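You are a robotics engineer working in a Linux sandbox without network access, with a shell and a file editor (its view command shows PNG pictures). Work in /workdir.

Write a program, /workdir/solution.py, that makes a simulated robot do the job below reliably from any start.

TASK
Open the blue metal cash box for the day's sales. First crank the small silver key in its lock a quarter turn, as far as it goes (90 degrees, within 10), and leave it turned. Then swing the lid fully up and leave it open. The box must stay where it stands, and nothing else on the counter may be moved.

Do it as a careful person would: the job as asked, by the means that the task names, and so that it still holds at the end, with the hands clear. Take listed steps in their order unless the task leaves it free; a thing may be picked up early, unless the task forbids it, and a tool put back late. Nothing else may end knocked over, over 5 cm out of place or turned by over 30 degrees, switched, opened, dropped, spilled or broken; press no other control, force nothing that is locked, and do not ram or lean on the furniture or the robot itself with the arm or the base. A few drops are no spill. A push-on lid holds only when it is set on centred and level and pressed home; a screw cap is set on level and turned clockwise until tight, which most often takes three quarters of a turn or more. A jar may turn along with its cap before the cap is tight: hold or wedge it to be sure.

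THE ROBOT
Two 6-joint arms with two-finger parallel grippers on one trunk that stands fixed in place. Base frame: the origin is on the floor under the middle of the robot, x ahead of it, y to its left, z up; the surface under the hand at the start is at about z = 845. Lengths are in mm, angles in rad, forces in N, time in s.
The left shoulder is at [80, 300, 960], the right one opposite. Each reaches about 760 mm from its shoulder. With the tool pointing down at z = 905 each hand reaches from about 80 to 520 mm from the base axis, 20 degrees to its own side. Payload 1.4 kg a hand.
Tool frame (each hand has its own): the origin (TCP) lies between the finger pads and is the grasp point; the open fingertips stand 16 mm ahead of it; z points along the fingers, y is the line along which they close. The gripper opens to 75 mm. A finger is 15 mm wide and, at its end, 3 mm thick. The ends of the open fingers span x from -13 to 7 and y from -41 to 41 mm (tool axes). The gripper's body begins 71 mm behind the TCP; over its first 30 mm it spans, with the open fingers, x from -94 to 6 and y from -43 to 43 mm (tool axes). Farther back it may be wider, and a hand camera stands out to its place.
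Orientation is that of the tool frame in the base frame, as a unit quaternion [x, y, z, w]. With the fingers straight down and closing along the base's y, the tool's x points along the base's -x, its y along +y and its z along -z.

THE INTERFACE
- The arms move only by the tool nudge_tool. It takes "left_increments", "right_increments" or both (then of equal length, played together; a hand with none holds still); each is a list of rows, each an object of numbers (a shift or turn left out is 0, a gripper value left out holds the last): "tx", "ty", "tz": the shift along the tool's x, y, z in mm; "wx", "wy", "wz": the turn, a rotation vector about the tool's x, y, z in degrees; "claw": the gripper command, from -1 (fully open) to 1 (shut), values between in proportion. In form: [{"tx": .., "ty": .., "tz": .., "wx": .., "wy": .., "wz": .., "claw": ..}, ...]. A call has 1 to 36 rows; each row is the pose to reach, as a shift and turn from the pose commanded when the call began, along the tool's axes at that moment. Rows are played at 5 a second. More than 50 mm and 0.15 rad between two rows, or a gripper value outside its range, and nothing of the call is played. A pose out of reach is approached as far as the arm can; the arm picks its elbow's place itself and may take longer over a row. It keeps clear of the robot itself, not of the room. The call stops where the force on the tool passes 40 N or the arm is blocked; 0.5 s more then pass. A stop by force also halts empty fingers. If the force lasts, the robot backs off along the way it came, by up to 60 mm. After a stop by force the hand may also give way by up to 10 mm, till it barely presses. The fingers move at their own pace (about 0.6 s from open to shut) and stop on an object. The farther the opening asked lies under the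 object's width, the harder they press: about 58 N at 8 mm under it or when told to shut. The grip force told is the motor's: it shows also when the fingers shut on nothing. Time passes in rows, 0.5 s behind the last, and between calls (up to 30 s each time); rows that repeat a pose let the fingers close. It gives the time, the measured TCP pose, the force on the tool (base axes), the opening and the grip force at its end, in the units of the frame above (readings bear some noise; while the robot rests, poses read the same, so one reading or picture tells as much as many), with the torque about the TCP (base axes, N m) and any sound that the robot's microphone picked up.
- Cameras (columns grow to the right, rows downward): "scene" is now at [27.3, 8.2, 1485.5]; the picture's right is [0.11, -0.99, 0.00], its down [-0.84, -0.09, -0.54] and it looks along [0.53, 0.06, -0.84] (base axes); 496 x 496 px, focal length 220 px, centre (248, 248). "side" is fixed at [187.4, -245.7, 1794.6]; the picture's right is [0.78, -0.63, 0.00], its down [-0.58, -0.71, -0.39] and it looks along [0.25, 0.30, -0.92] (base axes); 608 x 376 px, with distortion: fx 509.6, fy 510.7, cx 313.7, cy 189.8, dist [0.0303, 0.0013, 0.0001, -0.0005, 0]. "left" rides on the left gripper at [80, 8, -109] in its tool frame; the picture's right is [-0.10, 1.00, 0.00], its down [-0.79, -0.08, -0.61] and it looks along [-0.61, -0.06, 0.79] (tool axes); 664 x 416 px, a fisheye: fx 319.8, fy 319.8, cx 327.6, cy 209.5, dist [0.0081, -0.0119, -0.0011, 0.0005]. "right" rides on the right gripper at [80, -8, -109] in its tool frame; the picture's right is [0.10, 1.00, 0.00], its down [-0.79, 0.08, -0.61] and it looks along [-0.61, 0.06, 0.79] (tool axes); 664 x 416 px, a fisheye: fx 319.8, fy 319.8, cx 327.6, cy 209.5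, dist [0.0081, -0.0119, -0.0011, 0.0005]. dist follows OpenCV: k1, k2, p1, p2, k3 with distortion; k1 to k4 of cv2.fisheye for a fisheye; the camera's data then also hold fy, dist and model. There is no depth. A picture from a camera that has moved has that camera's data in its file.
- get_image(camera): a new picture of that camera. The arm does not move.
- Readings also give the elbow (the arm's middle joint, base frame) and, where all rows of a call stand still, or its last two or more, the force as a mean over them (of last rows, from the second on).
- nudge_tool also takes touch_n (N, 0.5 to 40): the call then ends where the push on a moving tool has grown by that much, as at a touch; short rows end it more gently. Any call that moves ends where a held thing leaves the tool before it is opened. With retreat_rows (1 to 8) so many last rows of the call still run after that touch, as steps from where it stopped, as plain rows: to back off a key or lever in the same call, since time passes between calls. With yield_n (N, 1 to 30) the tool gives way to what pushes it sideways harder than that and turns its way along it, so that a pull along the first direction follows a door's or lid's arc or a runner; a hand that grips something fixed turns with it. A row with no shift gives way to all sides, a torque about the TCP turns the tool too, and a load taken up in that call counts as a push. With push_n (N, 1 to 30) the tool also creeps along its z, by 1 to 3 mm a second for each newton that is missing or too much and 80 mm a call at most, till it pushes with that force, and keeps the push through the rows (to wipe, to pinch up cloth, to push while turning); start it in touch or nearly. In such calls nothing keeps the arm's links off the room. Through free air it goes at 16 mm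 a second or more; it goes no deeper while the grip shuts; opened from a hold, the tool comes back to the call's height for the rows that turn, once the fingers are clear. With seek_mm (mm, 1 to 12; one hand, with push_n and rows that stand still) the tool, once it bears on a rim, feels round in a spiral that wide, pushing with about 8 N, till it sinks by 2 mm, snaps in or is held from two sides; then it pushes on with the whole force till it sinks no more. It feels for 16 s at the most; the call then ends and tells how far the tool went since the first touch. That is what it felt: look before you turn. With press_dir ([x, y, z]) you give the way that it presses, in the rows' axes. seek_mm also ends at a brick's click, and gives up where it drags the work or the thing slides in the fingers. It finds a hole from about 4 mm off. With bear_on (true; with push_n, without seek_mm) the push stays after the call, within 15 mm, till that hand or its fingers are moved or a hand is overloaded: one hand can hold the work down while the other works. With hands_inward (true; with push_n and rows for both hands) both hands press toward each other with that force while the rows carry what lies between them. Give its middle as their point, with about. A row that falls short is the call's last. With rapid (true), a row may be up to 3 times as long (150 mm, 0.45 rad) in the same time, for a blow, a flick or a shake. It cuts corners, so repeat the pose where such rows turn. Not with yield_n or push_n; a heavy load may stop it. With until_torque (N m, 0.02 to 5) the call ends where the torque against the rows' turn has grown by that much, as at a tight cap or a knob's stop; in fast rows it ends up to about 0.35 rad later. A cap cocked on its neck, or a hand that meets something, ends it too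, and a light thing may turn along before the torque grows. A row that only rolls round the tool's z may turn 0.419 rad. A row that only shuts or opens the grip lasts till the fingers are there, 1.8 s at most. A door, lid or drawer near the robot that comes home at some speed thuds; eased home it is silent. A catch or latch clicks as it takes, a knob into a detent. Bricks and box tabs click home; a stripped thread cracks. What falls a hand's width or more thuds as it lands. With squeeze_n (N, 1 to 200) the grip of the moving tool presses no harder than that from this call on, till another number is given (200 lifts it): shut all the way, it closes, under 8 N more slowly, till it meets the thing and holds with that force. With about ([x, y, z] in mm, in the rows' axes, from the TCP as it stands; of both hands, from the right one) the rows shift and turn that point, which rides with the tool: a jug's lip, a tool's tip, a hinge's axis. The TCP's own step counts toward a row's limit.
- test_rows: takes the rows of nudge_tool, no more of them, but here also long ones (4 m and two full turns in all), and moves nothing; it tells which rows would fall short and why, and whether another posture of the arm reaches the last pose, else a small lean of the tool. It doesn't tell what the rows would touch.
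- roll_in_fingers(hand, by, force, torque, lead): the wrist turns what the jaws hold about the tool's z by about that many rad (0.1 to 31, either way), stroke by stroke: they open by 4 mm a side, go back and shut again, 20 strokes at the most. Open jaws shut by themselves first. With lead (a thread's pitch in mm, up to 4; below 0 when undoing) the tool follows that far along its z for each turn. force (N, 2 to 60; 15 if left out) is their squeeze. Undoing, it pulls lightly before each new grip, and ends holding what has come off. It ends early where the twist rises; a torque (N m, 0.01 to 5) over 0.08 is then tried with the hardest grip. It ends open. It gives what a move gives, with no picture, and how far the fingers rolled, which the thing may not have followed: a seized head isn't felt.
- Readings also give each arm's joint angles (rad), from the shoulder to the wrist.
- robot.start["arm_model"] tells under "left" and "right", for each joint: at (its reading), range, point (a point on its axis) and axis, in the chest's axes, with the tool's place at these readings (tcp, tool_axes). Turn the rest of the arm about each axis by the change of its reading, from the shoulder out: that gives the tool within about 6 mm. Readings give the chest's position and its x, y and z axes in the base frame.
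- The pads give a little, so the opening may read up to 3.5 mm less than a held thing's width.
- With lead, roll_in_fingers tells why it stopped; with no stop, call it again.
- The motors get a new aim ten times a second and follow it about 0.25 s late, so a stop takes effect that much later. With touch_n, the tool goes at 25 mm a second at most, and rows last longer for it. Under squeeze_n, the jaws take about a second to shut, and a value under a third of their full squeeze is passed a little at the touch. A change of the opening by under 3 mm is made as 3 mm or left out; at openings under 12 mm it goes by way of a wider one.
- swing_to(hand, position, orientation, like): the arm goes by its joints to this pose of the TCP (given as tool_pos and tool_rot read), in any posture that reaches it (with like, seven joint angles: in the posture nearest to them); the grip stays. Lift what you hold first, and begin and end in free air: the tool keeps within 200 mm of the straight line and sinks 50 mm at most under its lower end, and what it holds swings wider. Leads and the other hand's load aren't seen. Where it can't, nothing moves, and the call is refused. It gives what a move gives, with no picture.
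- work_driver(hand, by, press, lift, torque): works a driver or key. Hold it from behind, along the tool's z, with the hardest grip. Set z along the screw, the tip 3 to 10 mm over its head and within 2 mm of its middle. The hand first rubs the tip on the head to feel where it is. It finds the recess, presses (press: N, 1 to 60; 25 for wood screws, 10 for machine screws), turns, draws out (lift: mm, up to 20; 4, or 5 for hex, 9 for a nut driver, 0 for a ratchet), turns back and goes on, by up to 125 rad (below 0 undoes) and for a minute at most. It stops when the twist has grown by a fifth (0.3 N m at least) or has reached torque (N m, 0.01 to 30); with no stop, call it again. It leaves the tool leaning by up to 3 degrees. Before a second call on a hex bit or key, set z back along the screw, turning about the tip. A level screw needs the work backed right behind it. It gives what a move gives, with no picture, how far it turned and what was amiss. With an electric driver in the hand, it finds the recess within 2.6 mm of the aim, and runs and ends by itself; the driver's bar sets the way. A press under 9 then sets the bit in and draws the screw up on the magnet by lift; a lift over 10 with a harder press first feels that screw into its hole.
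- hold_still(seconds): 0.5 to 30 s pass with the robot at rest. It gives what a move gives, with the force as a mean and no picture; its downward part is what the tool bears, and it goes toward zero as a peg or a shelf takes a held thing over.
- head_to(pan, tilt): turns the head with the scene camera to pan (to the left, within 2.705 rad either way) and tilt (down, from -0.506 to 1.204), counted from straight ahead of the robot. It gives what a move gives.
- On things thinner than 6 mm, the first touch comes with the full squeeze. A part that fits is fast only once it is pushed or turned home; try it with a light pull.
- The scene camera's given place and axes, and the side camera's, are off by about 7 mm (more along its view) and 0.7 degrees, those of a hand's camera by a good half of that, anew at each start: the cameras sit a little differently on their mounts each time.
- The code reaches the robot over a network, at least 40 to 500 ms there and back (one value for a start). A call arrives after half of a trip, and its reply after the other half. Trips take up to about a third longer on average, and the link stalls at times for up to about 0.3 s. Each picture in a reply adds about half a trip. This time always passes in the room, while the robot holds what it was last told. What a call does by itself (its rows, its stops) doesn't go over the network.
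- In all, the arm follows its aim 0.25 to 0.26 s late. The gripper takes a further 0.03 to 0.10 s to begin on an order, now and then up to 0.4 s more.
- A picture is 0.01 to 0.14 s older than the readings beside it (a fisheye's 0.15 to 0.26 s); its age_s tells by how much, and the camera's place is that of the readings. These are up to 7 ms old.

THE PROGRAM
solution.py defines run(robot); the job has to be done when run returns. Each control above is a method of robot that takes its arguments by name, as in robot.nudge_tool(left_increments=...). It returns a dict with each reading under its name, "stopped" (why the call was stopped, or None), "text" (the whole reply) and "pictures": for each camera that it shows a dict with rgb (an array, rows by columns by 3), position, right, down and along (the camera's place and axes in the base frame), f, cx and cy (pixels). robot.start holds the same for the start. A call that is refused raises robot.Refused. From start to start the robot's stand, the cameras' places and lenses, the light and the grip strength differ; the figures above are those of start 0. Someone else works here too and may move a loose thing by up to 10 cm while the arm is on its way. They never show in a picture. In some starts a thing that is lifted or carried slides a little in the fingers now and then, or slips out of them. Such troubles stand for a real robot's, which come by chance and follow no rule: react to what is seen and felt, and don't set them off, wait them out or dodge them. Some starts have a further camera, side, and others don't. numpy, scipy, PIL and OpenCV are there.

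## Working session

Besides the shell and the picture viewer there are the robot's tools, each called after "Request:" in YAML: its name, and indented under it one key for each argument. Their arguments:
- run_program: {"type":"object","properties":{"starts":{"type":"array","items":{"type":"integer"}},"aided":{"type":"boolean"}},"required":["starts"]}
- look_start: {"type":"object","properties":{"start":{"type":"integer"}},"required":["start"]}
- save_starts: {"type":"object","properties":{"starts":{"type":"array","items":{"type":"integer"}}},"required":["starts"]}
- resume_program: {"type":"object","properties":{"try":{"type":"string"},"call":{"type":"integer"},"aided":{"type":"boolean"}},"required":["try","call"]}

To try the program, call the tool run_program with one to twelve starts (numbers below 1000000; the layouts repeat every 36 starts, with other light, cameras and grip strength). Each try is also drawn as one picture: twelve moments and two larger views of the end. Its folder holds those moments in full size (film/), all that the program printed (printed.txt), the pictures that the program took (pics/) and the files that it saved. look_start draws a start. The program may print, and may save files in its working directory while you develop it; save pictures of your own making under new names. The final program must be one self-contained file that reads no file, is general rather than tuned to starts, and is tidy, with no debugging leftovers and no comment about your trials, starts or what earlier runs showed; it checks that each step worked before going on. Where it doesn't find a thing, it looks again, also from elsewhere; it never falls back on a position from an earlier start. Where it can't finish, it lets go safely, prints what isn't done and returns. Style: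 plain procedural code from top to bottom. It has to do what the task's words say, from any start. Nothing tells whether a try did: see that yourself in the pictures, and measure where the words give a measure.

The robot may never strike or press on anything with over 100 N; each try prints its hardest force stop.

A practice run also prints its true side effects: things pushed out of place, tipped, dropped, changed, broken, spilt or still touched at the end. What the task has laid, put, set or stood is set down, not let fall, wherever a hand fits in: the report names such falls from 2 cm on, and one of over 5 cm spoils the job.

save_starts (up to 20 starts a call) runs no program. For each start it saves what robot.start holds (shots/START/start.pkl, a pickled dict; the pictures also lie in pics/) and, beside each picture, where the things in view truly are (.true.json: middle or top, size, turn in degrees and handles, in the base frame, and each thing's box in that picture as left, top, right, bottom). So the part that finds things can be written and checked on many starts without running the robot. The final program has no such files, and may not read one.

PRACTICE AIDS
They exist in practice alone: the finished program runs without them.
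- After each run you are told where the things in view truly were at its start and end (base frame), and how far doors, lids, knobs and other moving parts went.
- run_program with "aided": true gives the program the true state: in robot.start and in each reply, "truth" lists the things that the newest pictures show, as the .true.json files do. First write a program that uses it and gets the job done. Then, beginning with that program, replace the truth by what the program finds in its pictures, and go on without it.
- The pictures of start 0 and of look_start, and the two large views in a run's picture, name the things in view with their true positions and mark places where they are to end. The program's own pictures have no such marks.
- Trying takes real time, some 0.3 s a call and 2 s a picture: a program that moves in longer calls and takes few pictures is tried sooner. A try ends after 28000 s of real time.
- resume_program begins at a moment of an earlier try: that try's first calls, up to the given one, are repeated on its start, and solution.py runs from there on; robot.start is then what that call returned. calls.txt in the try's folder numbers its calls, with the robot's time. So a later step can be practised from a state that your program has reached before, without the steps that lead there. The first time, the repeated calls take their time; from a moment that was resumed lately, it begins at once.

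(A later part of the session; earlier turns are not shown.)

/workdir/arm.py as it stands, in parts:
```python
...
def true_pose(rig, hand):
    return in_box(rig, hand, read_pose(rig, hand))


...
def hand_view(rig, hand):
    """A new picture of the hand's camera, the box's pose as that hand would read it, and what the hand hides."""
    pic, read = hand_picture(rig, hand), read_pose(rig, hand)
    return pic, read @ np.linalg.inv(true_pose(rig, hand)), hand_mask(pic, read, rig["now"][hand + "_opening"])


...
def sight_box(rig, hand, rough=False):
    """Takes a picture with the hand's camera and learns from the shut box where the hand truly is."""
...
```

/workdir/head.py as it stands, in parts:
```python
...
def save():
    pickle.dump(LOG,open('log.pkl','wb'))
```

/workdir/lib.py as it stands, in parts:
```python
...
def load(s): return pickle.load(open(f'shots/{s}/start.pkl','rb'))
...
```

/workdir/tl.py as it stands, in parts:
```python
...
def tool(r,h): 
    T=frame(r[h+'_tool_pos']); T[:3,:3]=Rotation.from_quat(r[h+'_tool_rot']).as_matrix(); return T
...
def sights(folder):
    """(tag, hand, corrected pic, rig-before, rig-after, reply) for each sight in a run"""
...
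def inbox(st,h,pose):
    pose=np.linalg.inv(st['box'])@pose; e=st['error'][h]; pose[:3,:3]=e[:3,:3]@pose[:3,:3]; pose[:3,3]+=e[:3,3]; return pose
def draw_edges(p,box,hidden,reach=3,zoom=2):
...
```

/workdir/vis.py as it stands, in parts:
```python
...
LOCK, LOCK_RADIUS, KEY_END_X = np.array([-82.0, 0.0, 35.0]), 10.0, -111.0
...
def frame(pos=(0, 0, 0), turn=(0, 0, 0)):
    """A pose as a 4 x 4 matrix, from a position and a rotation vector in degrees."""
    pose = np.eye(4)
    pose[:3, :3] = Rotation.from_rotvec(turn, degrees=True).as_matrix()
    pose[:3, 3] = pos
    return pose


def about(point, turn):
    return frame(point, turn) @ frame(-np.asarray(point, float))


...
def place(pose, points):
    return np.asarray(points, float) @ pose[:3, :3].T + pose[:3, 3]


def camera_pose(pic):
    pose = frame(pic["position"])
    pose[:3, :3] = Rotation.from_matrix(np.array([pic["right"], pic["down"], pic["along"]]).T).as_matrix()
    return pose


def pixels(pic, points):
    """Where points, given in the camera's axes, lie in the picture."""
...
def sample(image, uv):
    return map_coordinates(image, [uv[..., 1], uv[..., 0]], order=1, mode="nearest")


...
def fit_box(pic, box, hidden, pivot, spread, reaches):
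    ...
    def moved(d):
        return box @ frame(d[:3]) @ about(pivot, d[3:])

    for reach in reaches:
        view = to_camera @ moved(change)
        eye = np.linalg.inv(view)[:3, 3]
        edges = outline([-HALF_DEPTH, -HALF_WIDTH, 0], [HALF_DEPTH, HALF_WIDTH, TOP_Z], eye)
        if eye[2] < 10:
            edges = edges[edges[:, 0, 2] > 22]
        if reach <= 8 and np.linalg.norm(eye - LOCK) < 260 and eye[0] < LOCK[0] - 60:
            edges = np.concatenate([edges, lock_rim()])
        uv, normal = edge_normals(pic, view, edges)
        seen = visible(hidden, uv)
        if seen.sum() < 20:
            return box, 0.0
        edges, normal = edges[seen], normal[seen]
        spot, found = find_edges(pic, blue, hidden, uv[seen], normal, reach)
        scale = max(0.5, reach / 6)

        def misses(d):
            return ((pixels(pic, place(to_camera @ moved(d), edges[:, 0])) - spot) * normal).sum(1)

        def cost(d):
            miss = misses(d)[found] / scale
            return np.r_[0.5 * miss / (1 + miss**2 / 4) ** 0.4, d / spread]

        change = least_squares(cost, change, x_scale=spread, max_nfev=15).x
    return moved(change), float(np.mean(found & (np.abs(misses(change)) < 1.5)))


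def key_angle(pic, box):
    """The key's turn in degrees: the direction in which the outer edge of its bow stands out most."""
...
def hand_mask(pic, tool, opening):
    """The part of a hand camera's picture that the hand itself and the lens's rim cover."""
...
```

```bash
cd /workdir && cut -c1-230 runs/010_start2/log.txt | sed -n '9,90p' | sed 's/ q \[[^]]*\]//; s/crank<turn_key/crank/; s/raise_lid<open_lid/raise/'
```

```text
key 0.0
#14 16.1 settle<crank l true [-140.     1.1   35.8] miss [-0.1 -1.1  2.8] [-0.6 -0.4  0. ] F [-0.1  0.1  1.8] o 30.0 0.0 key=-0.0 lid=-0.0 box=[518.0, 0.0, -90.0]  
   sight l True 0.91 true [-139.5    0.4   34. ] z [  0.2 -10.8] roll 0.8 err [10.5 10.5 -6. ] [ 3.3  1.2 -0. ] key=-0.0 lid=-0.0 box=[518.0, 0.0, -90.0]
#16 18.1 settle<crank l true [-116.     2.1   31.2] miss [ 3.3 -2.1  1.6] [-0.5  0.8 -0.1] F [-2.5  1.4  2.4] o 30.0 0.1 key=-0.0 lid=-0.0 box=[518.0, 0.0, -90.0]  
   sight l True 0.92 true [-118.    -0.2   29.9] z [ -0.1 -10.8] roll 0.5 err [ 8.5  8.2 -7.3] [ 3.2  0.8 -0.2] key=-0.0 lid=-0.0 box=[518.0, 0.0, -90.0]
#18 19.6 settle<crank l true [-114.2    2.2   23.1] miss [ 1.5 -2.2  9.6] [-1.2 -1.1 -0.1] F [-1.6  0.4 -1.6] o 30.0 0.0 key=-0.0 lid=-0.0 box=[518.0, 0.0, -90.0]  
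   sight l True 0.92 true [-114.3    2.8   22.3] z [  0.3 -13. ] roll 1.2 err [ 8.4  8.8 -8.1] [ 3.2  0.7 -0.4] key=-0.0 lid=-0.0 box=[518.0, 0.0, -90.0]
#20 21.4 settle<crank l true [-112.2    0.2   31.3] miss [-0.5 -0.2  1.5] [-0.2 -0.3  0.1] F [ 0.4 -0.9 -2.6] o 30.0 0.1 key=-0.0 lid=-0.0 box=[518.0, 0.0, -90.0]  
   sight l True 0.95 true [-111.9   -0.    31.3] z [  0.  -12.5] roll 0.1 err [ 8.7  8.5 -8.2] [ 3.   0.9 -0.3] key=-0.0 lid=-0.0 box=[518.0, 0.0, -90.0]
#22 24.3 set_grip<crank l true [-111.9   -0.4   33.4] miss [ 0.   0.4 -2.1] [0.4 0.2 0. ] F [ 0.  -1.3 -2.3] o 8.1 0.1 key=-0.0 lid=-0.0 box=[518.0, 0.0, -90.0]  
#23 25.8 crank l true [-109.8   -0.8   42.8] miss [-2.8  1.9 -9.9] [1.5 0.7 0. ] F [-1.9  4.9  1.1] o 8.1 0.1 key=0.0 lid=-0.0 box=[518.0, 0.0, -90.0]  
   sight l True 0.96 true [-108.     0.4   43.7] z [ -0.  -10.7] roll 13.5 err [10.4  9.7 -7.2] [ 3.1  0.3 -0. ] key=0.0 lid=-0.0 box=[518.0, 0.0, -90.0]
#25 28.3 crank l true [-111.2    0.7   36.3] miss [-1.3  1.3 -3. ] [ 0.9  0.6 -0.5] F [-0.2  2.   1.2] o 7.2 0.1 key=29.2 lid=-0.0 box=[518.0, 0.0, -90.0]  
   sight l True 0.91 true [-110.7    0.4   37.5] z [  0.5 -11.4] roll 29.0 err [11.   9.4 -6. ] [3.2 0.3 0.1] key=29.2 lid=-0.0 box=[518.0, 0.0, -90.0]
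#27 31.1 crank l true [-113.6    6.2   30.7] miss [ 1.1 -3.4  3.2] [-0.7 -0.2 -0.4] F [-1.1  2.2 -0.4] o 6.6 0.1 key=45.5 lid=-0.0 box=[518.0, 1.0, -90.0]  
   sight l True 1.0 true [-113.2    5.8   31.4] z [  0.8 -12.1] roll 45.6 err [11.3  9.  -5.3] [3.4 0.3 0.2] key=45.5 lid=-0.0 box=[518.0, 1.0, -90.0]
#29 32.8 crank l true [-113.5    5.2   34.5] miss [ 1.2 -1.7  0.2] [-0.4 -0.3  0.2] F [-1.1  4.   2.3] o 6.9 1.8 key=53.3 lid=-0.0 box=[518.0, 1.0, -90.0]  
   sight l True 0.81 true [-116.2    5.7   33.8] z [  0.1 -12.7] roll 60.0 err [ 8.6  9.5 -6. ] [3.1 0.6 0.5] key=53.3 lid=-0.0 box=[518.0, 1.0, -90.0]
#31 34.6 crank l true [-113.9    5.8   35.3] miss [ 1.8 -2.   0.4] [-0.9 -0.2 -0.7] F [-0.7  3.2  1.2] o 6.9 1.8 key=72.4 lid=-0.0 box=[518.0, 1.0, -90.0]  
   sight l True 0.95 true [-113.8    4.8   36.1] z [  0.8 -12.6] roll 76.1 err [ 8.7  8.4 -5.2] [3.1 1.1 0.4] key=72.4 lid=-0.0 box=[518.0, 1.0, -90.0]
#33 36.4 crank l true [-111.6    3.6   36.9] miss [-0.2  0.4 -0.1] [ 0.1  0.2 -0.1] F [-0.6  1.7  0.9] o 6.9 1.6 key=87.3 lid=-0.0 box=[518.0, 1.0, -90.0]  
   sight l True 0.93 true [-110.5    2.9   37.6] z [  0.2 -12.8] roll 90.7 err [ 9.8  7.7 -4.5] [3.1 2.1 0.5] key=87.3 lid=-0.0 box=[518.0, 1.0, -90.0]
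#35 38.2 crank l true [-110.5    2.6   37.4] miss [-1.1  1.2  0.4] [ 2.1  0.5 -0.3] F [-3.2  3.7  2.5] o 8.7 12.0 key=90.0 lid=-0.0 box=[518.0, 1.0, -90.0]  
   sight l True 0.79 true [-113.5    3.5   38.2] z [  0.9 -10.1] roll 104.5 err [ 6.8  8.6 -3.7] [3.7 0.7 1.5] key=90.0 lid=-0.0 box=[518.0, 1.0, -90.0]
#37 39.9 set_grip<back_off<crank l true [-112.9    1.7   37.7] miss [-0.6  1.8  0.5] [-1.3 -0.4  0.7] F [-0.9  1.5  1. ] o 23.7 0.1 key=90.0 lid=-0.0 box=[518.0, 1.0, -90.0]  
#38 41.4 back_off<crank l true [-140.    -0.9   39.7] miss [-2.3  3.4  3.1] [-0.9 -0.1  1. ] F [ 2.1 -2.8 -2.6] o 23.7 0.1 key=90.0 lid=-0.0 box=[518.0, 1.0, -90.0]  
#39 44.2 crank l true [-154.8    3.9   64.9] miss [ 4.2 -0.9  0.7] [-0.1 -0.2  0. ] F [-0.7  0.5  0.1] o 23.7 0.0 key=90.0 lid=-0.0 box=[518.0, 1.0, -90.0]  
#40 46.8 turn_key l true [-143.5   -1.    80.4] miss [-1.5  1.  -0.4] [ 0.   0.1 -0.1] F [ 0.9 -1.  -1.1] o 29.7 0.1 key=90.0 lid=-0.0 box=[518.0, 1.0, -90.0]  
   sight l True 0.93 true [-143.1   -2.6   78.5] z [ -1.2 -26.3] roll -0.6 err [ 7.2  7.  -5.7] [3.1 2.2 0.3] key=90.0 lid=-0.0 box=[518.0, 1.0, -90.0]
key 90.0
#43 50.6 turn_key l true [-149.   148.6  155.2] miss [-1.   1.4 -0.2] [0.6 0.4 0.2] F [-2.8  2.5 -2.9] o 29.7 0.1 key=90.0 lid=-0.0 box=[518.0, 1.0, -90.0]  
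#44 52.7 turn_key l true [-135.4  307.6  148. ] miss [ 3.  -2.  -3.4] [0.1 0.2 0. ] F [-5.6  0.1 -2.3] o 29.7 0.1 key=90.0 lid=-0.0 box=[518.0, 1.0, -90.0]  
#46 58.1 open_lid l true [-58.5 191.8 154.3] miss [ 0.2 -1.5  4.3] [-0.2 -0.6 -0.2] F [-1.7 -1.5 -0.9] o 65.7 0.0 key=90.0 lid=-0.0 box=[518.0, 1.0, -90.0]  
   sight l True 0.96 true [-55.1 188.3 152.5] z [-55.5  -7.8] roll 80.6 err [10.6  3.4 -7.5] [0.2 1.8 0.1] key=90.0 lid=-0.0 box=[518.0, 1.0, -90.0]
#48 60.5 settle<open_lid l true [-39.6 158.6 128.1] miss [ 0.9 -1.   0.1] [ 0.3 -0.5 -0.2] F [-3.   1.6  1.4] o 65.7 0.0 key=90.0 lid=-0.0 box=[518.0, 1.0, -90.0]  
   sight l True 0.98 true [-39.6 160.8 126.9] z [-54.3 -10.3] roll 84.3 err [10.7  5.6 -8.6] [0.4 1.8 0.3] key=90.0 lid=-0.0 box=[518.0, 1.0, -90.0]
#50 64.9 open_lid r true [ -66.6 -120.4  197.5] miss [0. 1. 1.] [ 0.2 -0.1  0.5] F [3.1 1.4 1.8] o 75.0 0.1 key=90.0 lid=-0.0 box=[518.0, 1.0, -90.0]  
#51 66.7 raise r true [-69.5 -22.7 161.1] miss [ 3.   3.3 -2.6] [ 0.1  0.1 -0.6] F [-2.7 -4.3 -1.8] o 20.4 0.0 key=90.0 lid=-0.0 box=[518.0, 1.0, -90.0]  
   sight r True 0.9 true [-75.8 -17.5 174.6] z [ 17.9 -45.2] roll -91.9 err [-6.3  5.3 13.5] [ 1.4 -2.1  2.3] key=90.0 lid=-0.0 box=[518.0, 1.0, -90.0]
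#53 69.5 settle<raise_lid r true [-39.3  -3.8 128.9] miss [ 0.6 -4.  -3.7] [-0.3  0.6 -0.4] F [-5.1 -3.9 -1.8] o 20.4 0.1 key=90.0 lid=-0.0 box=[518.0, 1.0, -90.0]  
   sight r True 0.93 true [-39.5   1.1 127. ] z [ 15.  -47.2] roll -90.2 err [-6.5 10.1 11.6] [ 1.  -2.1  2. ] key=90.0 lid=-0.0 box=[518.0, 1.0, -90.0]
#55 71.5 settle<raise_lid r true [-24.8  -2.8 105.5] miss [1.7 1.4 1.2] [ 0.3 -0.2  0.5] F [-3.7 -2.  -0.1] o 20.4 0.1 key=90.0 lid=-0.0 box=[518.0, 1.0, -90.0]  
   sight r True 0.98 true [-22.   -0.1 103. ] z [ 14.5 -47.7] roll -89.6 err [-3.7 12.8  9.1] [ 1.1 -2.4  2. ] key=90.0 lid=-0.0 box=[518.0, 1.0, -90.0]
#57 73.0 settle<raise_lid r true [-21.5   0.4 103.2] miss [-1.6 -1.7  3.5] [-0.2 -0.1  0.2] F [-3.6 -2.5 -0.5] o 20.4 0.0 key=90.0 lid=-0.0 box=[518.0, 1.0, -90.0]  
   sight r True 0.98 true [-21.5   1.  103.3] z [ 15.1 -47.6] roll -89.7 err [-3.7 13.3  9.2] [ 1.1 -2.5  2.1] key=90.0 lid=-0.0 box=[518.0, 1.0, -90.0]
#59 74.6 settle<raise_lid r true [-21.8  -0.1 103.1] miss [-1.4 -1.2  3.6] [ 0.1 -0.1  0. ] F [-0.7  0.5 -1.4] o 20.4 0.0 key=90.0 lid=-0.0 box=[518.0, 1.0, -90.0]  
   sight r True 0.98 true [-21.8   0.4 102.7] z [ 14.9 -47.8] roll -90.0 err [-3.7 13.8  8.8] [ 1.1 -2.7  2. ] key=90.0 lid=-0.0 box=[518.0, 1.0, -90.0]
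#61 76.1 settle<raise_lid r true [-22.5  -0.1 103.3] miss [-0.7 -1.2  3.4] [ 0.2 -0.3 -0.3] F [ 2.1  3.3 -1.8] o 20.4 0.1 key=90.0 lid=-0.0 box=[518.0, 1.0, -90.0]  
   sight r True 0.98 true [-22.6   0.3 102.7] z [ 15.  -48.1] roll -90.6 err [-3.8 14.2  8.2] [ 1.1 -2.5  2.1] key=90.0 lid=-0.0 box=[518.0, 1.0, -90.0]
#63 77.7 settle<raise_lid r true [-22.5  -0.8 111.5] miss [-0.7 -0.5 -4.8] [-0.4  0.3 -0.3] F [3.4 2.6 0.3] o 20.4 0.1 key=90.0 lid=-0.0 box=[518.0, 1.0, -90.0]  
   sight r True 0.98 true [-22.5  -1.4 112.2] z [ 15.5 -47.3] roll -90.0 err [-3.8 13.6  8.9] [ 1.1 -2.6  2.1] key=90.0 lid=-0.0 box=[518.0, 1.0, -90.0]
#65 79.3 settle<raise_lid r true [-22.4  -2.2 111.9] miss [-0.7  0.9 -5.2] [-0.2  0.5  0.1] F [1.8 1.3 0.2] o 20.4 0.0 key=90.0 lid=-0.0 box=[518.0, 1.0, -90.0]  
   sight r True 0.96 true [-22.   -1.8 111.6] z [ 15.1 -47.1] roll -89.7 err [-3.4 14.   8.6] [ 1.1 -2.7  2.1] key=90.0 lid=-0.0 box=[518.0, 1.0, -90.0]
#67 82.1 set_grip<raise r true [-24.2  -3.2 108.7] miss [2.3 1.4 2.9] [ 0.3 -0.8 -0.1] F [-0.7  0.8 -0.2] o 5.7 22.5 key=90.0 lid=-0.0 box=[518.0, 1.0, -90.0]  
#68 83.5 raise r true [-24.2  -3.2 108.9] miss [3.9 1.9 5.1] [ 0.2 -0.5 -0.2] F [-4.8 -2.9 -2.4] o 5.7 22.1 key=90.0 lid=-0.0 box=[518.0, 1.0, -90.0]  
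#69 85.2 raise r true [-20.4  -3.4 116.7] miss [6.5 2.  7.5] [ 0.7 -2.2  0.2] F [-4.9 -3.9 -3.6] o 5.7 22.6 key=90.0 lid=4.0 box=[518.0, 1.0, -90.0]  
#70 87.2 raise r true [-11.1  -3.4 130.2] miss [4.5 2.  3.4] [ 0.6 -1.4  0.2] F [-5.4 -2.6 -3.7] o 5.7 22.7 key=90.0 lid=12.2 box=[518.0, 1.0, -90.0]  
#71 89.0 raise r true [ -2.4  -3.1 139.7] miss [2.7 1.8 1.2] [ 0.5 -0.4  0.1] F [-5.5 -4.3 -3. ] o 5.7 22.3 key=90.0 lid=18.9 box=[518.0, 1.0, -90.0]  
#72 90.6 raise r true [  8.8  -2.8 149.6] miss [-1.   1.6 -2.1] [0.3 0.4 0.1] F [-6.7 -4.5 -6. ] o 5.7 22.8 key=90.0 lid=26.6 box=[518.0, 1.0, -90.0]  
lid 26.679523688034948 26.0
#74 93.4 take_lid<open_lid l true [ -4.7 110.4 119.2] miss [ 0.3 -1.7  0.4] [-0.4  0.1  0.2] F [-3.7  2.2  0. ] o 65.7 0.0 key=90.0 lid=26.7 box=[518.0, 1.0, -90.0]  
#75 95.0 take_lid<open_lid l true [  3.9 107.7 128.3] miss [-0.4  0.9  1.2] [-0.1  0.5  0. ] F [-1.1  0.  -3.9] o 65.7 0.1 key=90.0 lid=26.8 box=[518.0, 1.0, -90.0]  
#76 96.4 set_grip<back_off<open_lid r true [ 12.3  -0.5 152.7] miss [-3.4 -2.2 -2.9] [-0.6  1.1 -0.3] F [-4.7 -2.6 -4.1] o 20.1 1.1 key=90.0 lid=25.7 box=[518.0, 1.0, -90.0]  
#77 98.3 back_off<open_lid r true [ -5.5  -6.7 201. ] miss [-12.9  -5.1 -10.5] [-1.7  3.2 -0.1] F [6.3 5.  2. ] o 19.8 0.0 key=90.0 lid=25.2 box=[518.0, 1.0, -90.0]  
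#78 103.4 open_lid r true [-146.1 -295.6  163.2] miss [ 6.2  0.1 -4.8] [ 0.3  0.8 -0.3] F [-5.3  0.5 -2. ] o 19.8 0.1 key=90.0 lid=25.1 box=[518.0, 1.0, -90.0]  
#79 107.6 swing_lid<open_lid l true [110.7 106.6 168.4] miss [1.  2.1 0.6] [ 0.1 -0.3 -0.1] F [-3.7 -1.5 -1.8] o 42.0 0.4 key=90.0 lid=93.5 box=[518.0, 1.0, -90.0]  
#80 110.0 swing_lid<open_lid l true [128.2 109.1 177.7] miss [ -2.1  -0.4 -11.7] [0.3 1.5 0.1] F [-8.8  0.2 -0.4] o 51.9 0.0 key=90.0 lid=100.0 box=[518.0, 1.0, -90.0]  
#81 112.2 set_grip<back_off<swing_lid l true [127.7 107.8 178.5] miss [ 0.5  1.3 -0.8] [-0.1  0.   0.1] F [-0.1  0.1  0.1] o 72.0 0.1 key=90.0 lid=100.0 box=[518.0, 1.0, -90.0]  
#82 114.8 back_off<swing_lid<open_lid l true [ 81.2 182.6 178.3] miss [-3.2 -0.7 12.1] [ 0.1 -1.6 -0.3] F [ 4.2 -0.7  0.2] o 72.0 0.0 key=90.0 lid=100.0 box=[518.0, 1.0, -90.0]  
open 100.0 100.0
#85 118.6 open_lid l true [-58.2 192.1 160.2] miss [-0.1 -1.8 -1.7] [ 0.2 -0.1 -0.1] F [ 2.9  1.2 -0.2] o 72.0 0.2 key=90.0 lid=100.0 box=[518.0, 1.0, -90.0]  
#86 123.6 open_lid l true [-133.2  302.4  145.2] miss [ 1.5  0.1 -3.6] [-0.6  1.4  0.6] F [-7.2 -1.3 -3.1] o 72.0 0.1 key=90.0 lid=100.0 box=[518.0, 1.0, -90.0]  
```

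```bash
cd /workdir && cat tl.py | head -50; python - <<'E'
import pickle,time,numpy as np
exec(open('vis.py').read()+open('arm.py').read()+open('job.py').read())
np.set_printoptions(precision=1,suppress=True)
L=pickle.load(open('runs/010_start1/log.pkl','rb'))
import glob
for f in sorted(glob.glob('runs/010*/log.pkl')):
    for tag,r,c in pickle.load(open(f,'rb')):
        for l in r['text'].split('\n'):
            if any(w in l.lower() for w in ['thud','sound','click','hear']): print(f,tag,l[:200])
tag,r,c=L[40]; print(tag,c['call'])
prev=L[39][1]
class R:
    def get_image(s,camera): return r
rig=dict(robot=R(),now=prev,box=c['box'],error=c['error'],mount=c['mount'])
_f=fit_box
def fit_box(*a):
    x=_f(*a); print('share',x[1]); return x
for i in range(3):
    t=time.time(); sight_box(rig,'left'); print(true_pose(rig,'left')[:3,3],key_angle(*hand_view(rig,'left')[:2]),time.time()-t)
E
```

```text
from lib import load, mont, pickle, logpics, json, fk, ik
from vis import *
np.set_printoptions(precision=1,suppress=True,linewidth=170)
def tool(r,h): 
    T=frame(r[h+'_tool_pos']); T[:3,:3]=Rotation.from_quat(r[h+'_tool_rot']).as_matrix(); return T
def truth(s):
    for c in ['scene','side']:
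        for t in json.load(open(f'shots/{s%36}/pics/000_{c}.true.json'))['things']:
            if t['name']=='cash box': return np.array(t['centre'][:2]+[845.])
TIP=np.array([6.5,1.7,15.5])
def calib(p,r,h):
    M=np.linalg.inv(camera_pose(p))@tool(r,h); o=r[h+'_opening']
    X=np.array([[TIP[0],sg*(o/2+TIP[1]),TIP[2]] for sg in [-1,1]])
    uv=[find_tip(p,g) for g in pixels(p,place(M,X))]
    s=least_squares(lambda d:np.r_[(pixels(p,place(M,X)-d)-uv).ravel()/0.4,d/4],np.zeros(3))
    return s.x
def FK(m,q):
    p,R,_=fk(m,q); T=np.eye(4); T[:3,:3]=R; T[:3,3]=p; return T
def draw(p,box):
    im=p['rgb'].copy()
    view=np.linalg.inv(camera_pose(p))@box; eye=np.linalg.inv(view)[:3,3]
    X=np.r_[outline([-80,-125,0],[80,125,80],eye)[:,0],lock_rim()[:,0],[BAR+[0,y,0] for y in range(-48,49,8)],[[-111,0,24],[-111,0,46]]]
    for u in pixels(p,place(view,X)): cv2.circle(im,tuple((u*16).astype(int)),12,(0,255,0),-1,cv2.LINE_AA,4)
    return im
def sights(folder):
    """(tag, hand, corrected pic, rig-before, rig-after, reply) for each sight in a run"""
    L=pickle.load(open(folder+'/log.pkl','rb')); out=[]; last=None
    for tag,r,c in L:
        if 'left_tool_pos' in r: last=r
        for n,p in r.get('pictures',{}).items():
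            if n in ('left','right') and 'mount' in c:
                p=dict(p); p['position']=place(camera_pose(p),c['mount'][n])
                out.append(dict(tag=tag,hand=n,pic=p,before=c,after=c.get('after'),now=last,reply=r))
    return out
def inbox(st,h,pose):
    pose=np.linalg.inv(st['box'])@pose; e=st['error'][h]; pose[:3,:3]=e[:3,:3]@pose[:3,:3]; pose[:3,3]+=e[:3,3]; return pose
def draw_edges(p,box,hidden,reach=3,zoom=2):
    view=np.linalg.inv(camera_pose(p))@box; eye=np.linalg.inv(view)[:3,3]
    E=np.r_[outline([-80,-125,0],[80,125,80],eye),lock_rim()]
    uv,n=edge_normals(p,view,E); spot,found=find_edges(p,blueness(p),hidden,uv,n,reach)
    im=cv2.resize((255*(p['rgb']/255.)**0.6).astype(np.uint8),None,fx=zoom,fy=zoom,interpolation=cv2.INTER_CUBIC)
    for u,s,f in zip(uv,spot,found):
        cv2.circle(im,tuple((((u+.5)*zoom-.5)*16).astype(int)),20,(0,255,0),-1,cv2.LINE_AA,4)
        if f: cv2.circle(im,tuple((((s+.5)*zoom-.5)*16).astype(int)),20,(255,0,0),-1,cv2.LINE_AA,4)
    return im
41:hand_view get_image
share 0.59375
[-138.5    8.    85.9] 90.0 0.05798792839050293
share 0.59375
[-138.5    8.4   85.9] 86.0 0.04997086524963379
share 0.59375
[-138.5    8.4   86. ] 86.0 0.045189619064331055
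```

```bash
cd /workdir && python - <<'E'
from tl import *
from PIL import Image
S=sights('runs/010_start1')
ims=[]
for s in S:
    if s['tag'].split(':')[0] in ('11','41'):
        st=s['after']; read=tool(s['now'],'left'); box=read@np.linalg.inv(inbox(st,'left',read))
        ims.append(draw_edges(s['pic'],box,hand_mask(s['pic'],read,30)))
        print(s['tag'],st['error']['left'][:3,3])
Image.fromarray(np.vstack(ims)).resize((1100,1378)).save('z.png')
E
```

```text
11:hand_view [-29.9  -6.8  20.7]
41:hand_view [-34.2  25.3  17.7]
```

View /workdir/z.png

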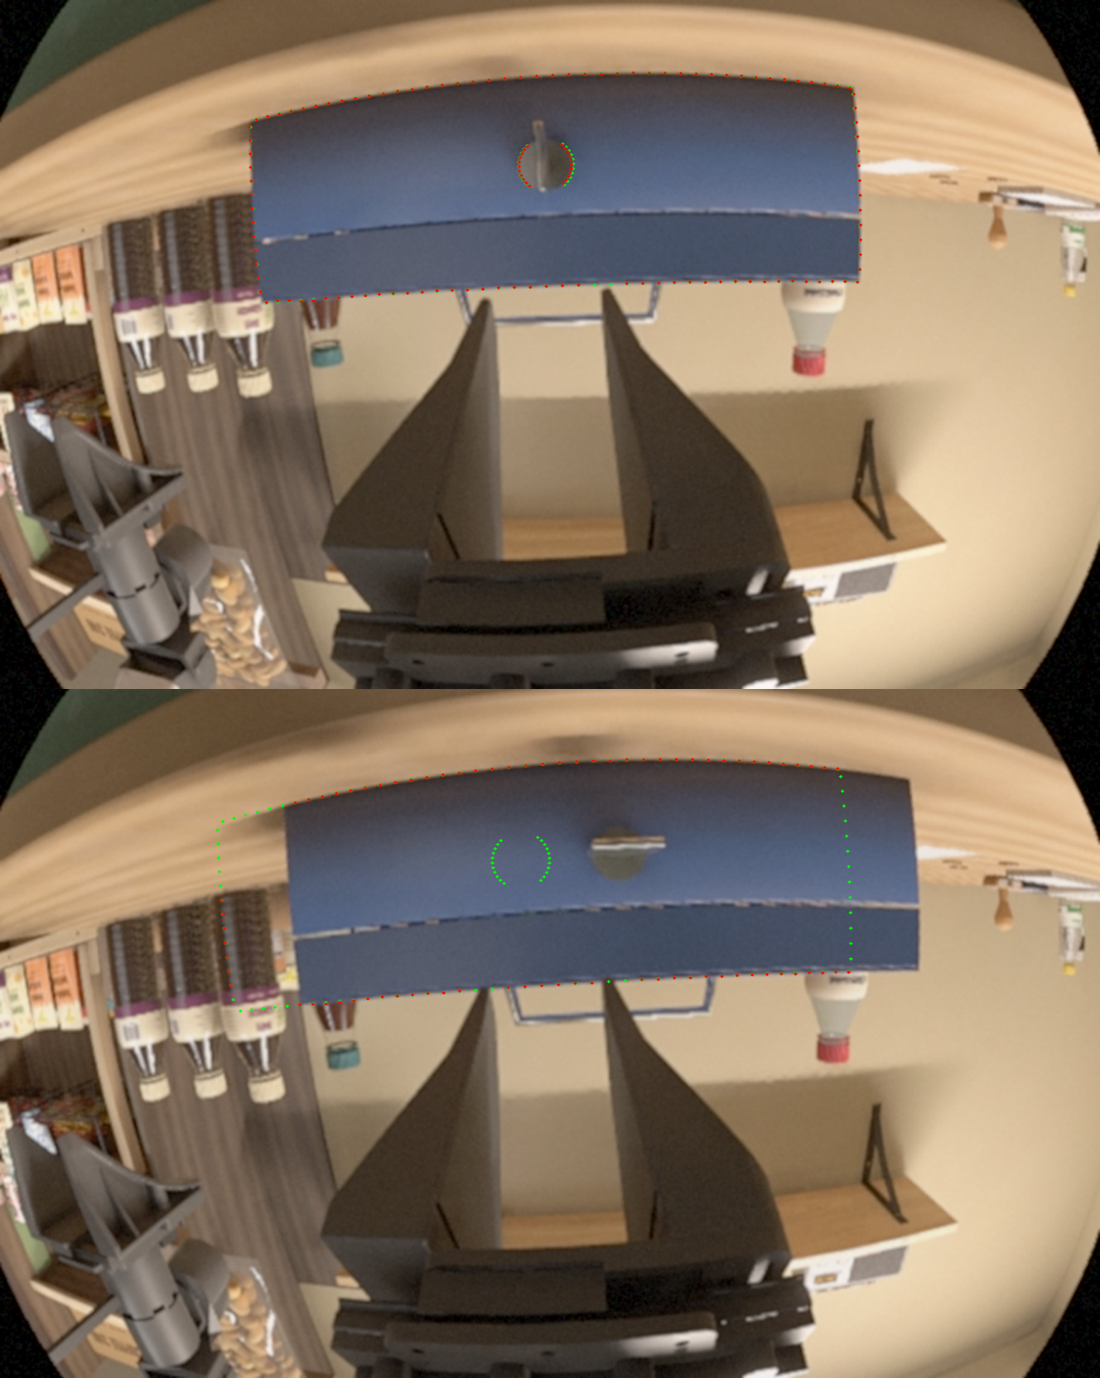

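```bash
cd /workdir && python - <<'E'
s=open('vis.py').read()
s=s.replace("""    return moved(change), float(np.mean(found & (np.abs(misses(change)) < 1.5)))
""","""    fits, long = found & (np.abs(misses(change)) < 1.5), edges[:, 1, 1] == 1
    return moved(change), float(min(fits[group].sum() / max(group.sum(), 6) for group in (long, ~long)))
""")
s=s.replace("""(mm along, degrees about its axes). Gives the pose and the share of the outline that was found.\"\"\"""","""(mm along, degrees about its axes). Gives the pose and the share that was found of the long edges
    or of the others, whichever is less.\"\"\"""")
open('vis.py','w').write(s)
E
cat > t.py <<'E'
from tl import *
import glob,sys
rng=np.random.default_rng(0)
FINE=(np.array([6,6,6,2,1.5,2.]),(20,12,8,5,3)); ROUGH=(np.array([25,25,25,6,6,6.]),(60,40,25,12,8,5,3))
for f in sorted(glob.glob('runs/009*')+glob.glob('runs/010*')):
    for s in sights(f):
        if not s['after']: continue
        h=s['hand']; read=tool(s['now'],h); hid=hand_mask(s['pic'],read,s['now'][h+'_opening'])
        T0=inbox(s['before'],h,read); T1=inbox(s['after'],h,read)
        out=[]
        for sp,re in (FINE,ROUGH):
            b,sh=fit_box(s['pic'],read@np.linalg.inv(T0),hid,T0[:3,3],sp,re)
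            out.append((round(sh,2),(np.linalg.inv(b)@read)[:3,3]-T1[:3,3]))
        if out[0][0]<0.85 or out[1][0]<0.85 or max(abs(out[0][1]-out[1][1]))>1.5: print(f[5:],s['tag'][:3],h[0],T1[:3,3],*out[0],*out[1])
E
python t.py
```

```text
009_start1 9:h l [-177.7  -11.6  152.8] 0.32 [ 26.    0.3 -11.2] 0.88 [0. 0. 0.]
010_start1 9:h l [-177.7  -11.6  152.8] 0.32 [ 26.1   0.3 -11.2] 0.88 [0. 0. 0.]
010_start1 24: l [-109.7    2.6   33.1] 0.78 [0. 0. 0.] 0.78 [0.1 0.6 0.3]
010_start1 28: l [-110.7    6.5   32.6] 0.92 [0. 0. 0.] 0.82 [-0.9 -1.5 -0.7]
010_start1 30: l [-114.3    5.1   32.2] 0.5 [0. 0. 0.] 0.5 [-0.8  1.7  1.1]
010_start1 32: l [-114.6    8.6   35. ] 0.78 [0. 0. 0.] 0.75 [-0.   0.2  0.6]
010_start1 36: l [-115.2    8.2   37.3] 0.72 [0. 0. 0.] 0.72 [-0.  0.  0.]
010_start1 41: l [-138.5    8.    85.9] 0.15 [0. 0. 0.] 0.85 [  2.  -33.8   1.6]
010_start1 52: r [-82.9 -19.4 166.1] 0.76 [ 0.7 -1.1  0.2] 0.76 [0. 0. 0.]
010_start1 54: r [-36.6  -3.  124.9] 0.68 [0. 0. 0.] 0.71 [ 0.1  4.2 -0.8]
010_start2 30: l [-116.2    5.7   33.8] 0.73 [0. 0. 0.] 0.71 [ 4.1 -3.3  2.4]
010_start2 36: l [-113.5    3.5   38.2] 0.78 [0. 0. 0.] 0.77 [-0.1  0.1  0.1]
010_start2 41: l [-143.1   -2.6   78.5] 0.85 [0. 0. 0.] 0.85 [0.7 0.3 1.6]
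010_start2 52: r [-75.8 -17.5 174.6] 0.67 [ 0.6 -0.7  0.2] 0.68 [0. 0. 0.]
010_start3 28: l [-110.5   -0.3   34.4] 0.69 [0. 0. 0.] 0.84 [0.4 0.  1.6]
010_start3 30: l [-116.6    3.4   36.9] 0.92 [0. 0. 0.] 0.83 [ 0.1 -0.2  1.1]
010_start3 32: l [-115.3    3.8   36.3] 0.92 [0. 0. 0.] 0.83 [-0.1 -0.  -0.5]
010_start3 34: l [-116.8    4.1   38.1] 0.82 [0. 0. 0.] 0.81 [-0.1  0.1  0.1]
010_start3 39: l [-143.3   -9.4   84.9] 0.81 [0. 0. 0.] 0.81 [0.3 0.  0.4]
010_start3 50: r [-72.3 -13.9 173. ] 0.07 [ 13.6  -2.3 -28.2] 0.57 [0. 0. 0.]
010_start3 52: r [-33.7  -7.7 127.3] 0.8 [0. 0. 0.] 0.86 [ 0.4 -0.9  0.3]
010_start3 54: r [-24.3   7.9 106.9] 0.94 [0. 0. 0.] 0.96 [-0.2  1.7 -0.8]
```

```bash
cd /workdir && python - <<'E'
from tl import *
from PIL import Image
ims=[]
for f,t in (('runs/010_start3','50'),('runs/010_start1','30'),('runs/010_start1','54'),('runs/010_start2','52')):
  for s in sights(f):
    if s['tag'].split(':')[0]==t:
        h=s['hand'];st=s['after']; read=tool(s['now'],h); box=read@np.linalg.inv(inbox(st,h,read))
        ims.append(draw_edges(s['pic'],box,hand_mask(s['pic'],read,s['now'][h+'_opening'])))
Image.fromarray(np.vstack([np.hstack(ims[:2]),np.hstack(ims[2:])])).resize((1800,1128)).save('z.png')
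E
```

```text
(no output)
```

View /workdir/z.png

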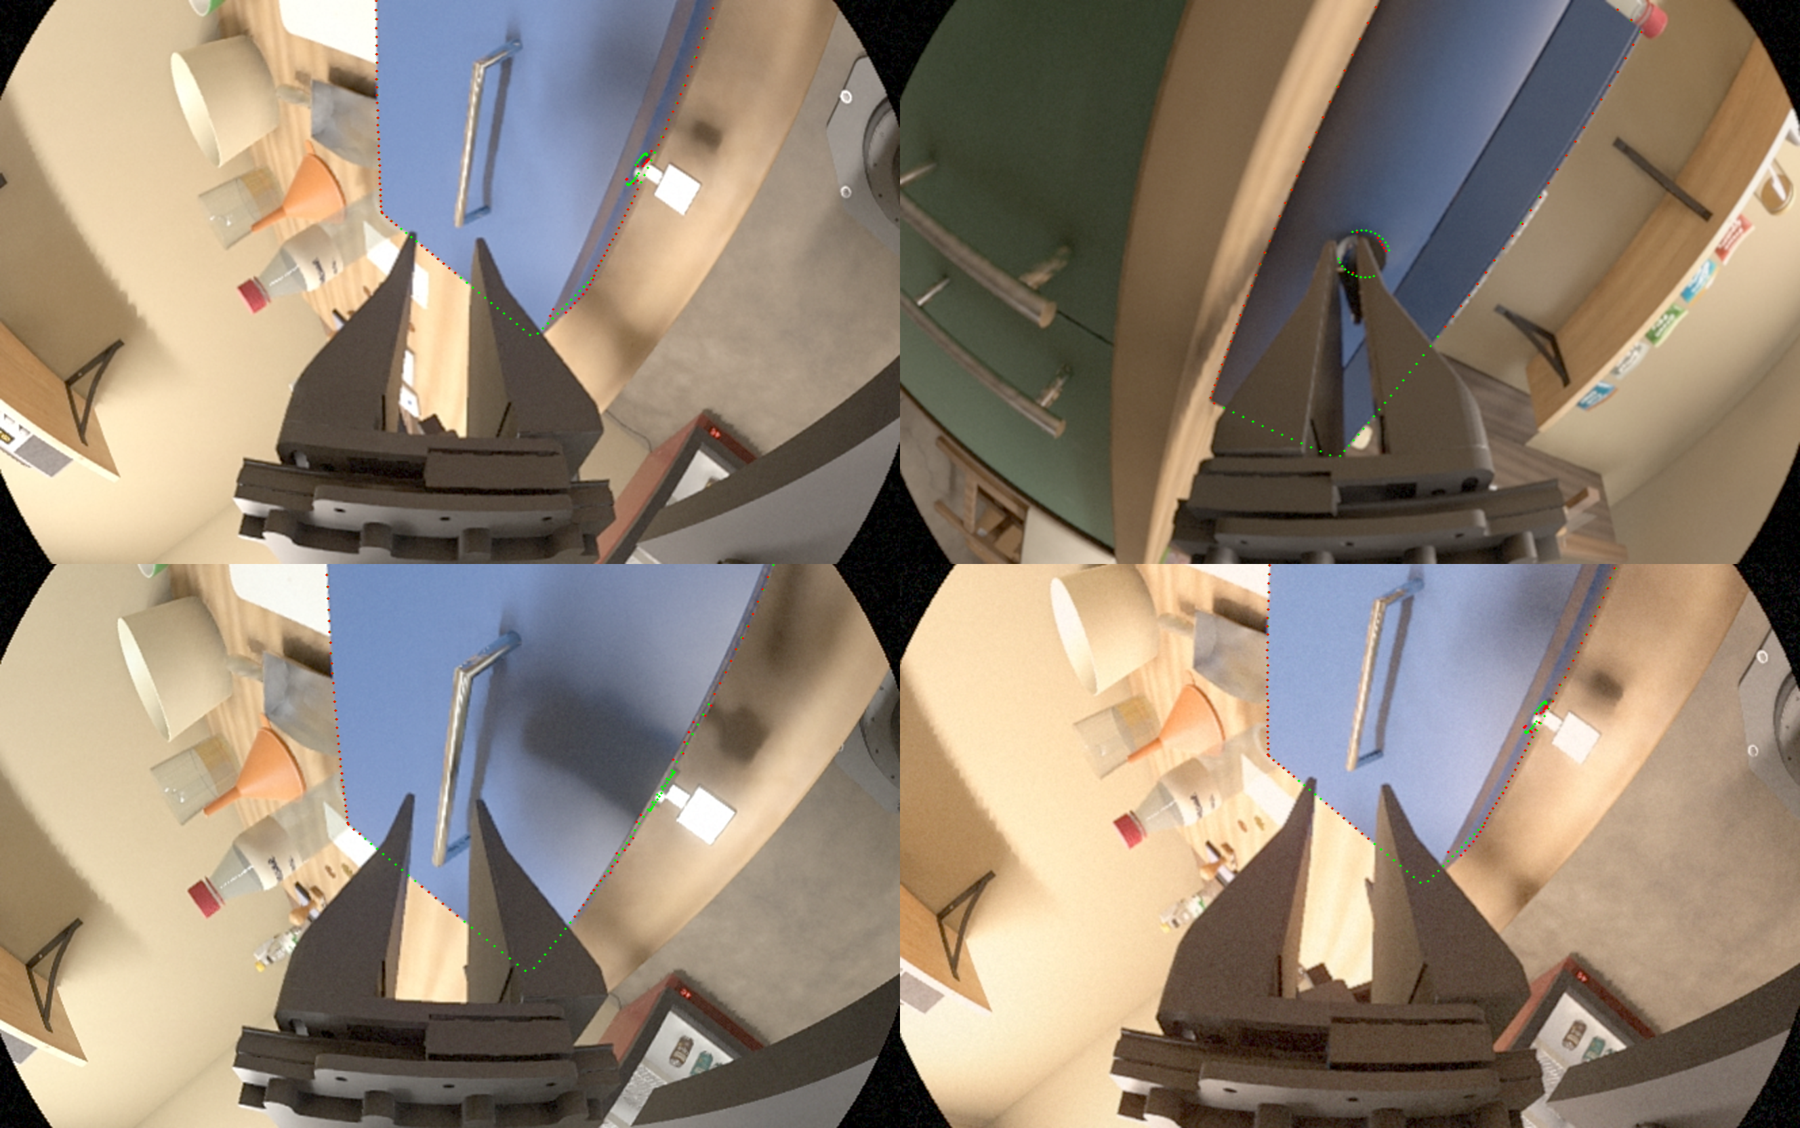

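```bash
cd /workdir && python - <<'E'
s=open('vis.py').read()
s=s.replace("""        if reach <= 8 and np.linalg.norm(eye - LOCK) < 260 and eye[0] < LOCK[0] - 60:
""","""        if reach <= 8 and np.linalg.norm(eye - LOCK) < min(260, 1.4 * (LOCK[0] - eye[0])):
""")
open('vis.py','w').write(s)
E
python t.py; cat > t2.py <<'E'
from tl import *
import glob
def ka(pic, box):
    view, angles, scores = np.linalg.inv(camera_pose(pic)) @ box, np.arange(-20, 112, 2), []
    colours = np.log(pic["rgb"].astype(np.float32) + 20).transpose(2, 0, 1)
    strip = np.array([(KEY_END_X, y, LOCK[2] + z) for y in np.linspace(-3.5, 3.5, 15) for z in np.linspace(-10, 10, 21)])
    for angle in angles:
        uv = pixels(pic, place(view @ about(LOCK, [angle, 0, 0]), strip))
        profile = np.array([sample(colour, uv).reshape(15, 21).mean(1) for colour in colours])
        scores.append((np.diff(profile) ** 2).sum())
    return int(angles[np.argmax(scores)]), round(float(max(scores)),3), round(float(np.median(scores)),3)
for f in sorted(glob.glob('runs/00[4-9]*')+glob.glob('runs/01*')):
    try: S=sights(f)
    except Exception as e: continue
    for s in S:
        if s['hand']!='left' or not s['after']: continue
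        read=tool(s['now'],'left'); T=inbox(s['after'],'left',read)
        if abs(T[0,3]+145)<12 and abs(T[2,3]-80)<14:
            box=read@np.linalg.inv(T); tr={x['name']:x for x in s['reply'].get('truth',[])}.get('cash box key',{}).get('now')
            print(f[5:],s['tag'][:3],tr,ka(s['pic'],box),ka(s['pic'],box@frame([0,30,0])),ka(s['pic'],box@frame([0,-25,0])))
E
python t2.py
```

```text
009_start1 9:h l [-177.7  -11.6  152.8] 0.32 [ 26.    0.3 -11.2] 0.88 [0. 0. 0.]
010_start1 9:h l [-177.7  -11.6  152.8] 0.32 [ 26.1   0.3 -11.2] 0.88 [0. 0. 0.]
010_start1 24: l [-109.7    2.6   33.1] 0.78 [0. 0. 0.] 0.78 [0.1 0.6 0.3]
010_start1 28: l [-110.7    6.5   32.6] 0.92 [0. 0. 0.] 0.82 [-0.9 -1.5 -0.7]
010_start1 30: l [-114.3    5.1   32.2] 0.5 [0. 0. 0.] 0.5 [-0.8  1.7  1.1]
010_start1 32: l [-114.6    8.6   35. ] 0.78 [0. 0. 0.] 0.75 [-0.   0.2  0.6]
010_start1 36: l [-115.2    8.2   37.3] 0.72 [0. 0. 0.] 0.72 [-0.  0.  0.]
010_start1 41: l [-138.5    8.    85.9] 0.15 [0. 0. 0.] 0.85 [  2.  -33.8   1.6]
010_start1 52: r [-82.9 -19.4 166.1] 0.76 [ 0.7 -1.1  0.2] 0.76 [0. 0. 0.]
010_start1 54: r [-36.6  -3.  124.9] 0.68 [0. 0. 0.] 0.71 [ 0.1  4.2 -0.8]
010_start2 30: l [-116.2    5.7   33.8] 0.73 [0. 0. 0.] 0.71 [ 4.1 -3.3  2.4]
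010_start2 36: l [-113.5    3.5   38.2] 0.78 [0. 0. 0.] 0.77 [-0.1  0.1  0.1]
010_start2 41: l [-143.1   -2.6   78.5] 0.85 [0. 0. 0.] 0.85 [0.7 0.3 1.6]
010_start2 52: r [-75.8 -17.5 174.6] 0.67 [ 0.6 -0.7  0.2] 0.68 [0. 0. 0.]
010_start3 28: l [-110.5   -0.3   34.4] 0.69 [0. 0. 0.] 0.84 [0.4 0.  1.6]
010_start3 30: l [-116.6    3.4   36.9] 0.92 [0. 0. 0.] 0.83 [ 0.1 -0.2  1.1]
010_start3 32: l [-115.3    3.8   36.3] 0.92 [0. 0. 0.] 0.83 [-0.1 -0.  -0.5]
010_start3 34: l [-116.8    4.1   38.1] 0.82 [0. 0. 0.] 0.81 [-0.1  0.1  0.1]
010_start3 39: l [-143.3   -9.4   84.9] 0.81 [0. 0. 0.] 0.81 [0.3 0.  0.4]
010_start3 50: r [-72.3 -13.9 173. ] 0.07 [ 13.6  -2.3 -28.2] 0.57 [0. 0. 0.]
010_start3 52: r [-33.7  -7.7 127.3] 0.8 [0. 0. 0.] 0.86 [ 0.4 -0.9  0.3]
010_start3 54: r [-24.3   7.9 106.9] 0.94 [0. 0. 0.] 0.96 [-0.2  1.7 -0.8]
005_start4 8:s -0.0 (0, 0.456, 0.009) (94, 0.005, 0.002) (104, 0.005, 0.002)
005_start4 43: 64.7 (64, 1.322, 0.016) (80, 0.003, 0.001) (72, 0.002, 0.001)
007_start4 8:s -0.0 (0, 0.6, 0.008) (88, 0.004, 0.002) (94, 0.006, 0.002)
007_start4 32: 90.0 (90, 0.579, 0.009) (94, 0.006, 0.002) (102, 0.005, 0.002)
008_start2 9:h -0.0 (0, 0.514, 0.009) (94, 0.006, 0.003) (78, 0.006, 0.002)
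008_start2 28: 90.0 (90, 2.852, 0.018) (94, 0.007, 0.003) (100, 0.007, 0.002)
008_start4 9:h -0.0 (-2, 0.448, 0.01) (88, 0.005, 0.002) (106, 0.006, 0.002)
008_start4 24: 90.0 (90, 1.498, 0.008) (96, 0.005, 0.002) (96, 0.007, 0.002)
009_start0 11: -0.0 (-2, 0.319, 0.01) (92, 0.005, 0.002) (94, 0.004, 0.002)
009_start0 32: 90.0 (90, 1.814, 0.01) (96, 0.006, 0.002) (104, 0.005, 0.002)
009_start1 11: -0.0 (-2, 0.182, 0.007) (84, 0.005, 0.003) (78, 0.005, 0.002)
009_start2 11: -0.0 (0, 0.402, 0.008) (92, 0.007, 0.003) (94, 0.007, 0.002)
010_start1 11: -0.0 (-2, 0.162, 0.008) (82, 0.005, 0.002) (78, 0.004, 0.002)
010_start1 41: 90.0 (90, 0.005, 0.002) (92, 1.077, 0.008) (92, 0.004, 0.002)
010_start2 11: -0.0 (0, 0.585, 0.012) (92, 0.006, 0.003) (94, 0.007, 0.002)
010_start2 41: 90.0 (90, 1.231, 0.011) (94, 0.007, 0.003) (90, 0.006, 0.003)
010_start3 11: -0.0 (0, 0.431, 0.01) (78, 0.008, 0.003) (92, 0.008, 0.004)
010_start3 39: 90.0 (90, 2.156, 0.011) (66, 0.007, 0.004) (106, 0.007, 0.003)
```

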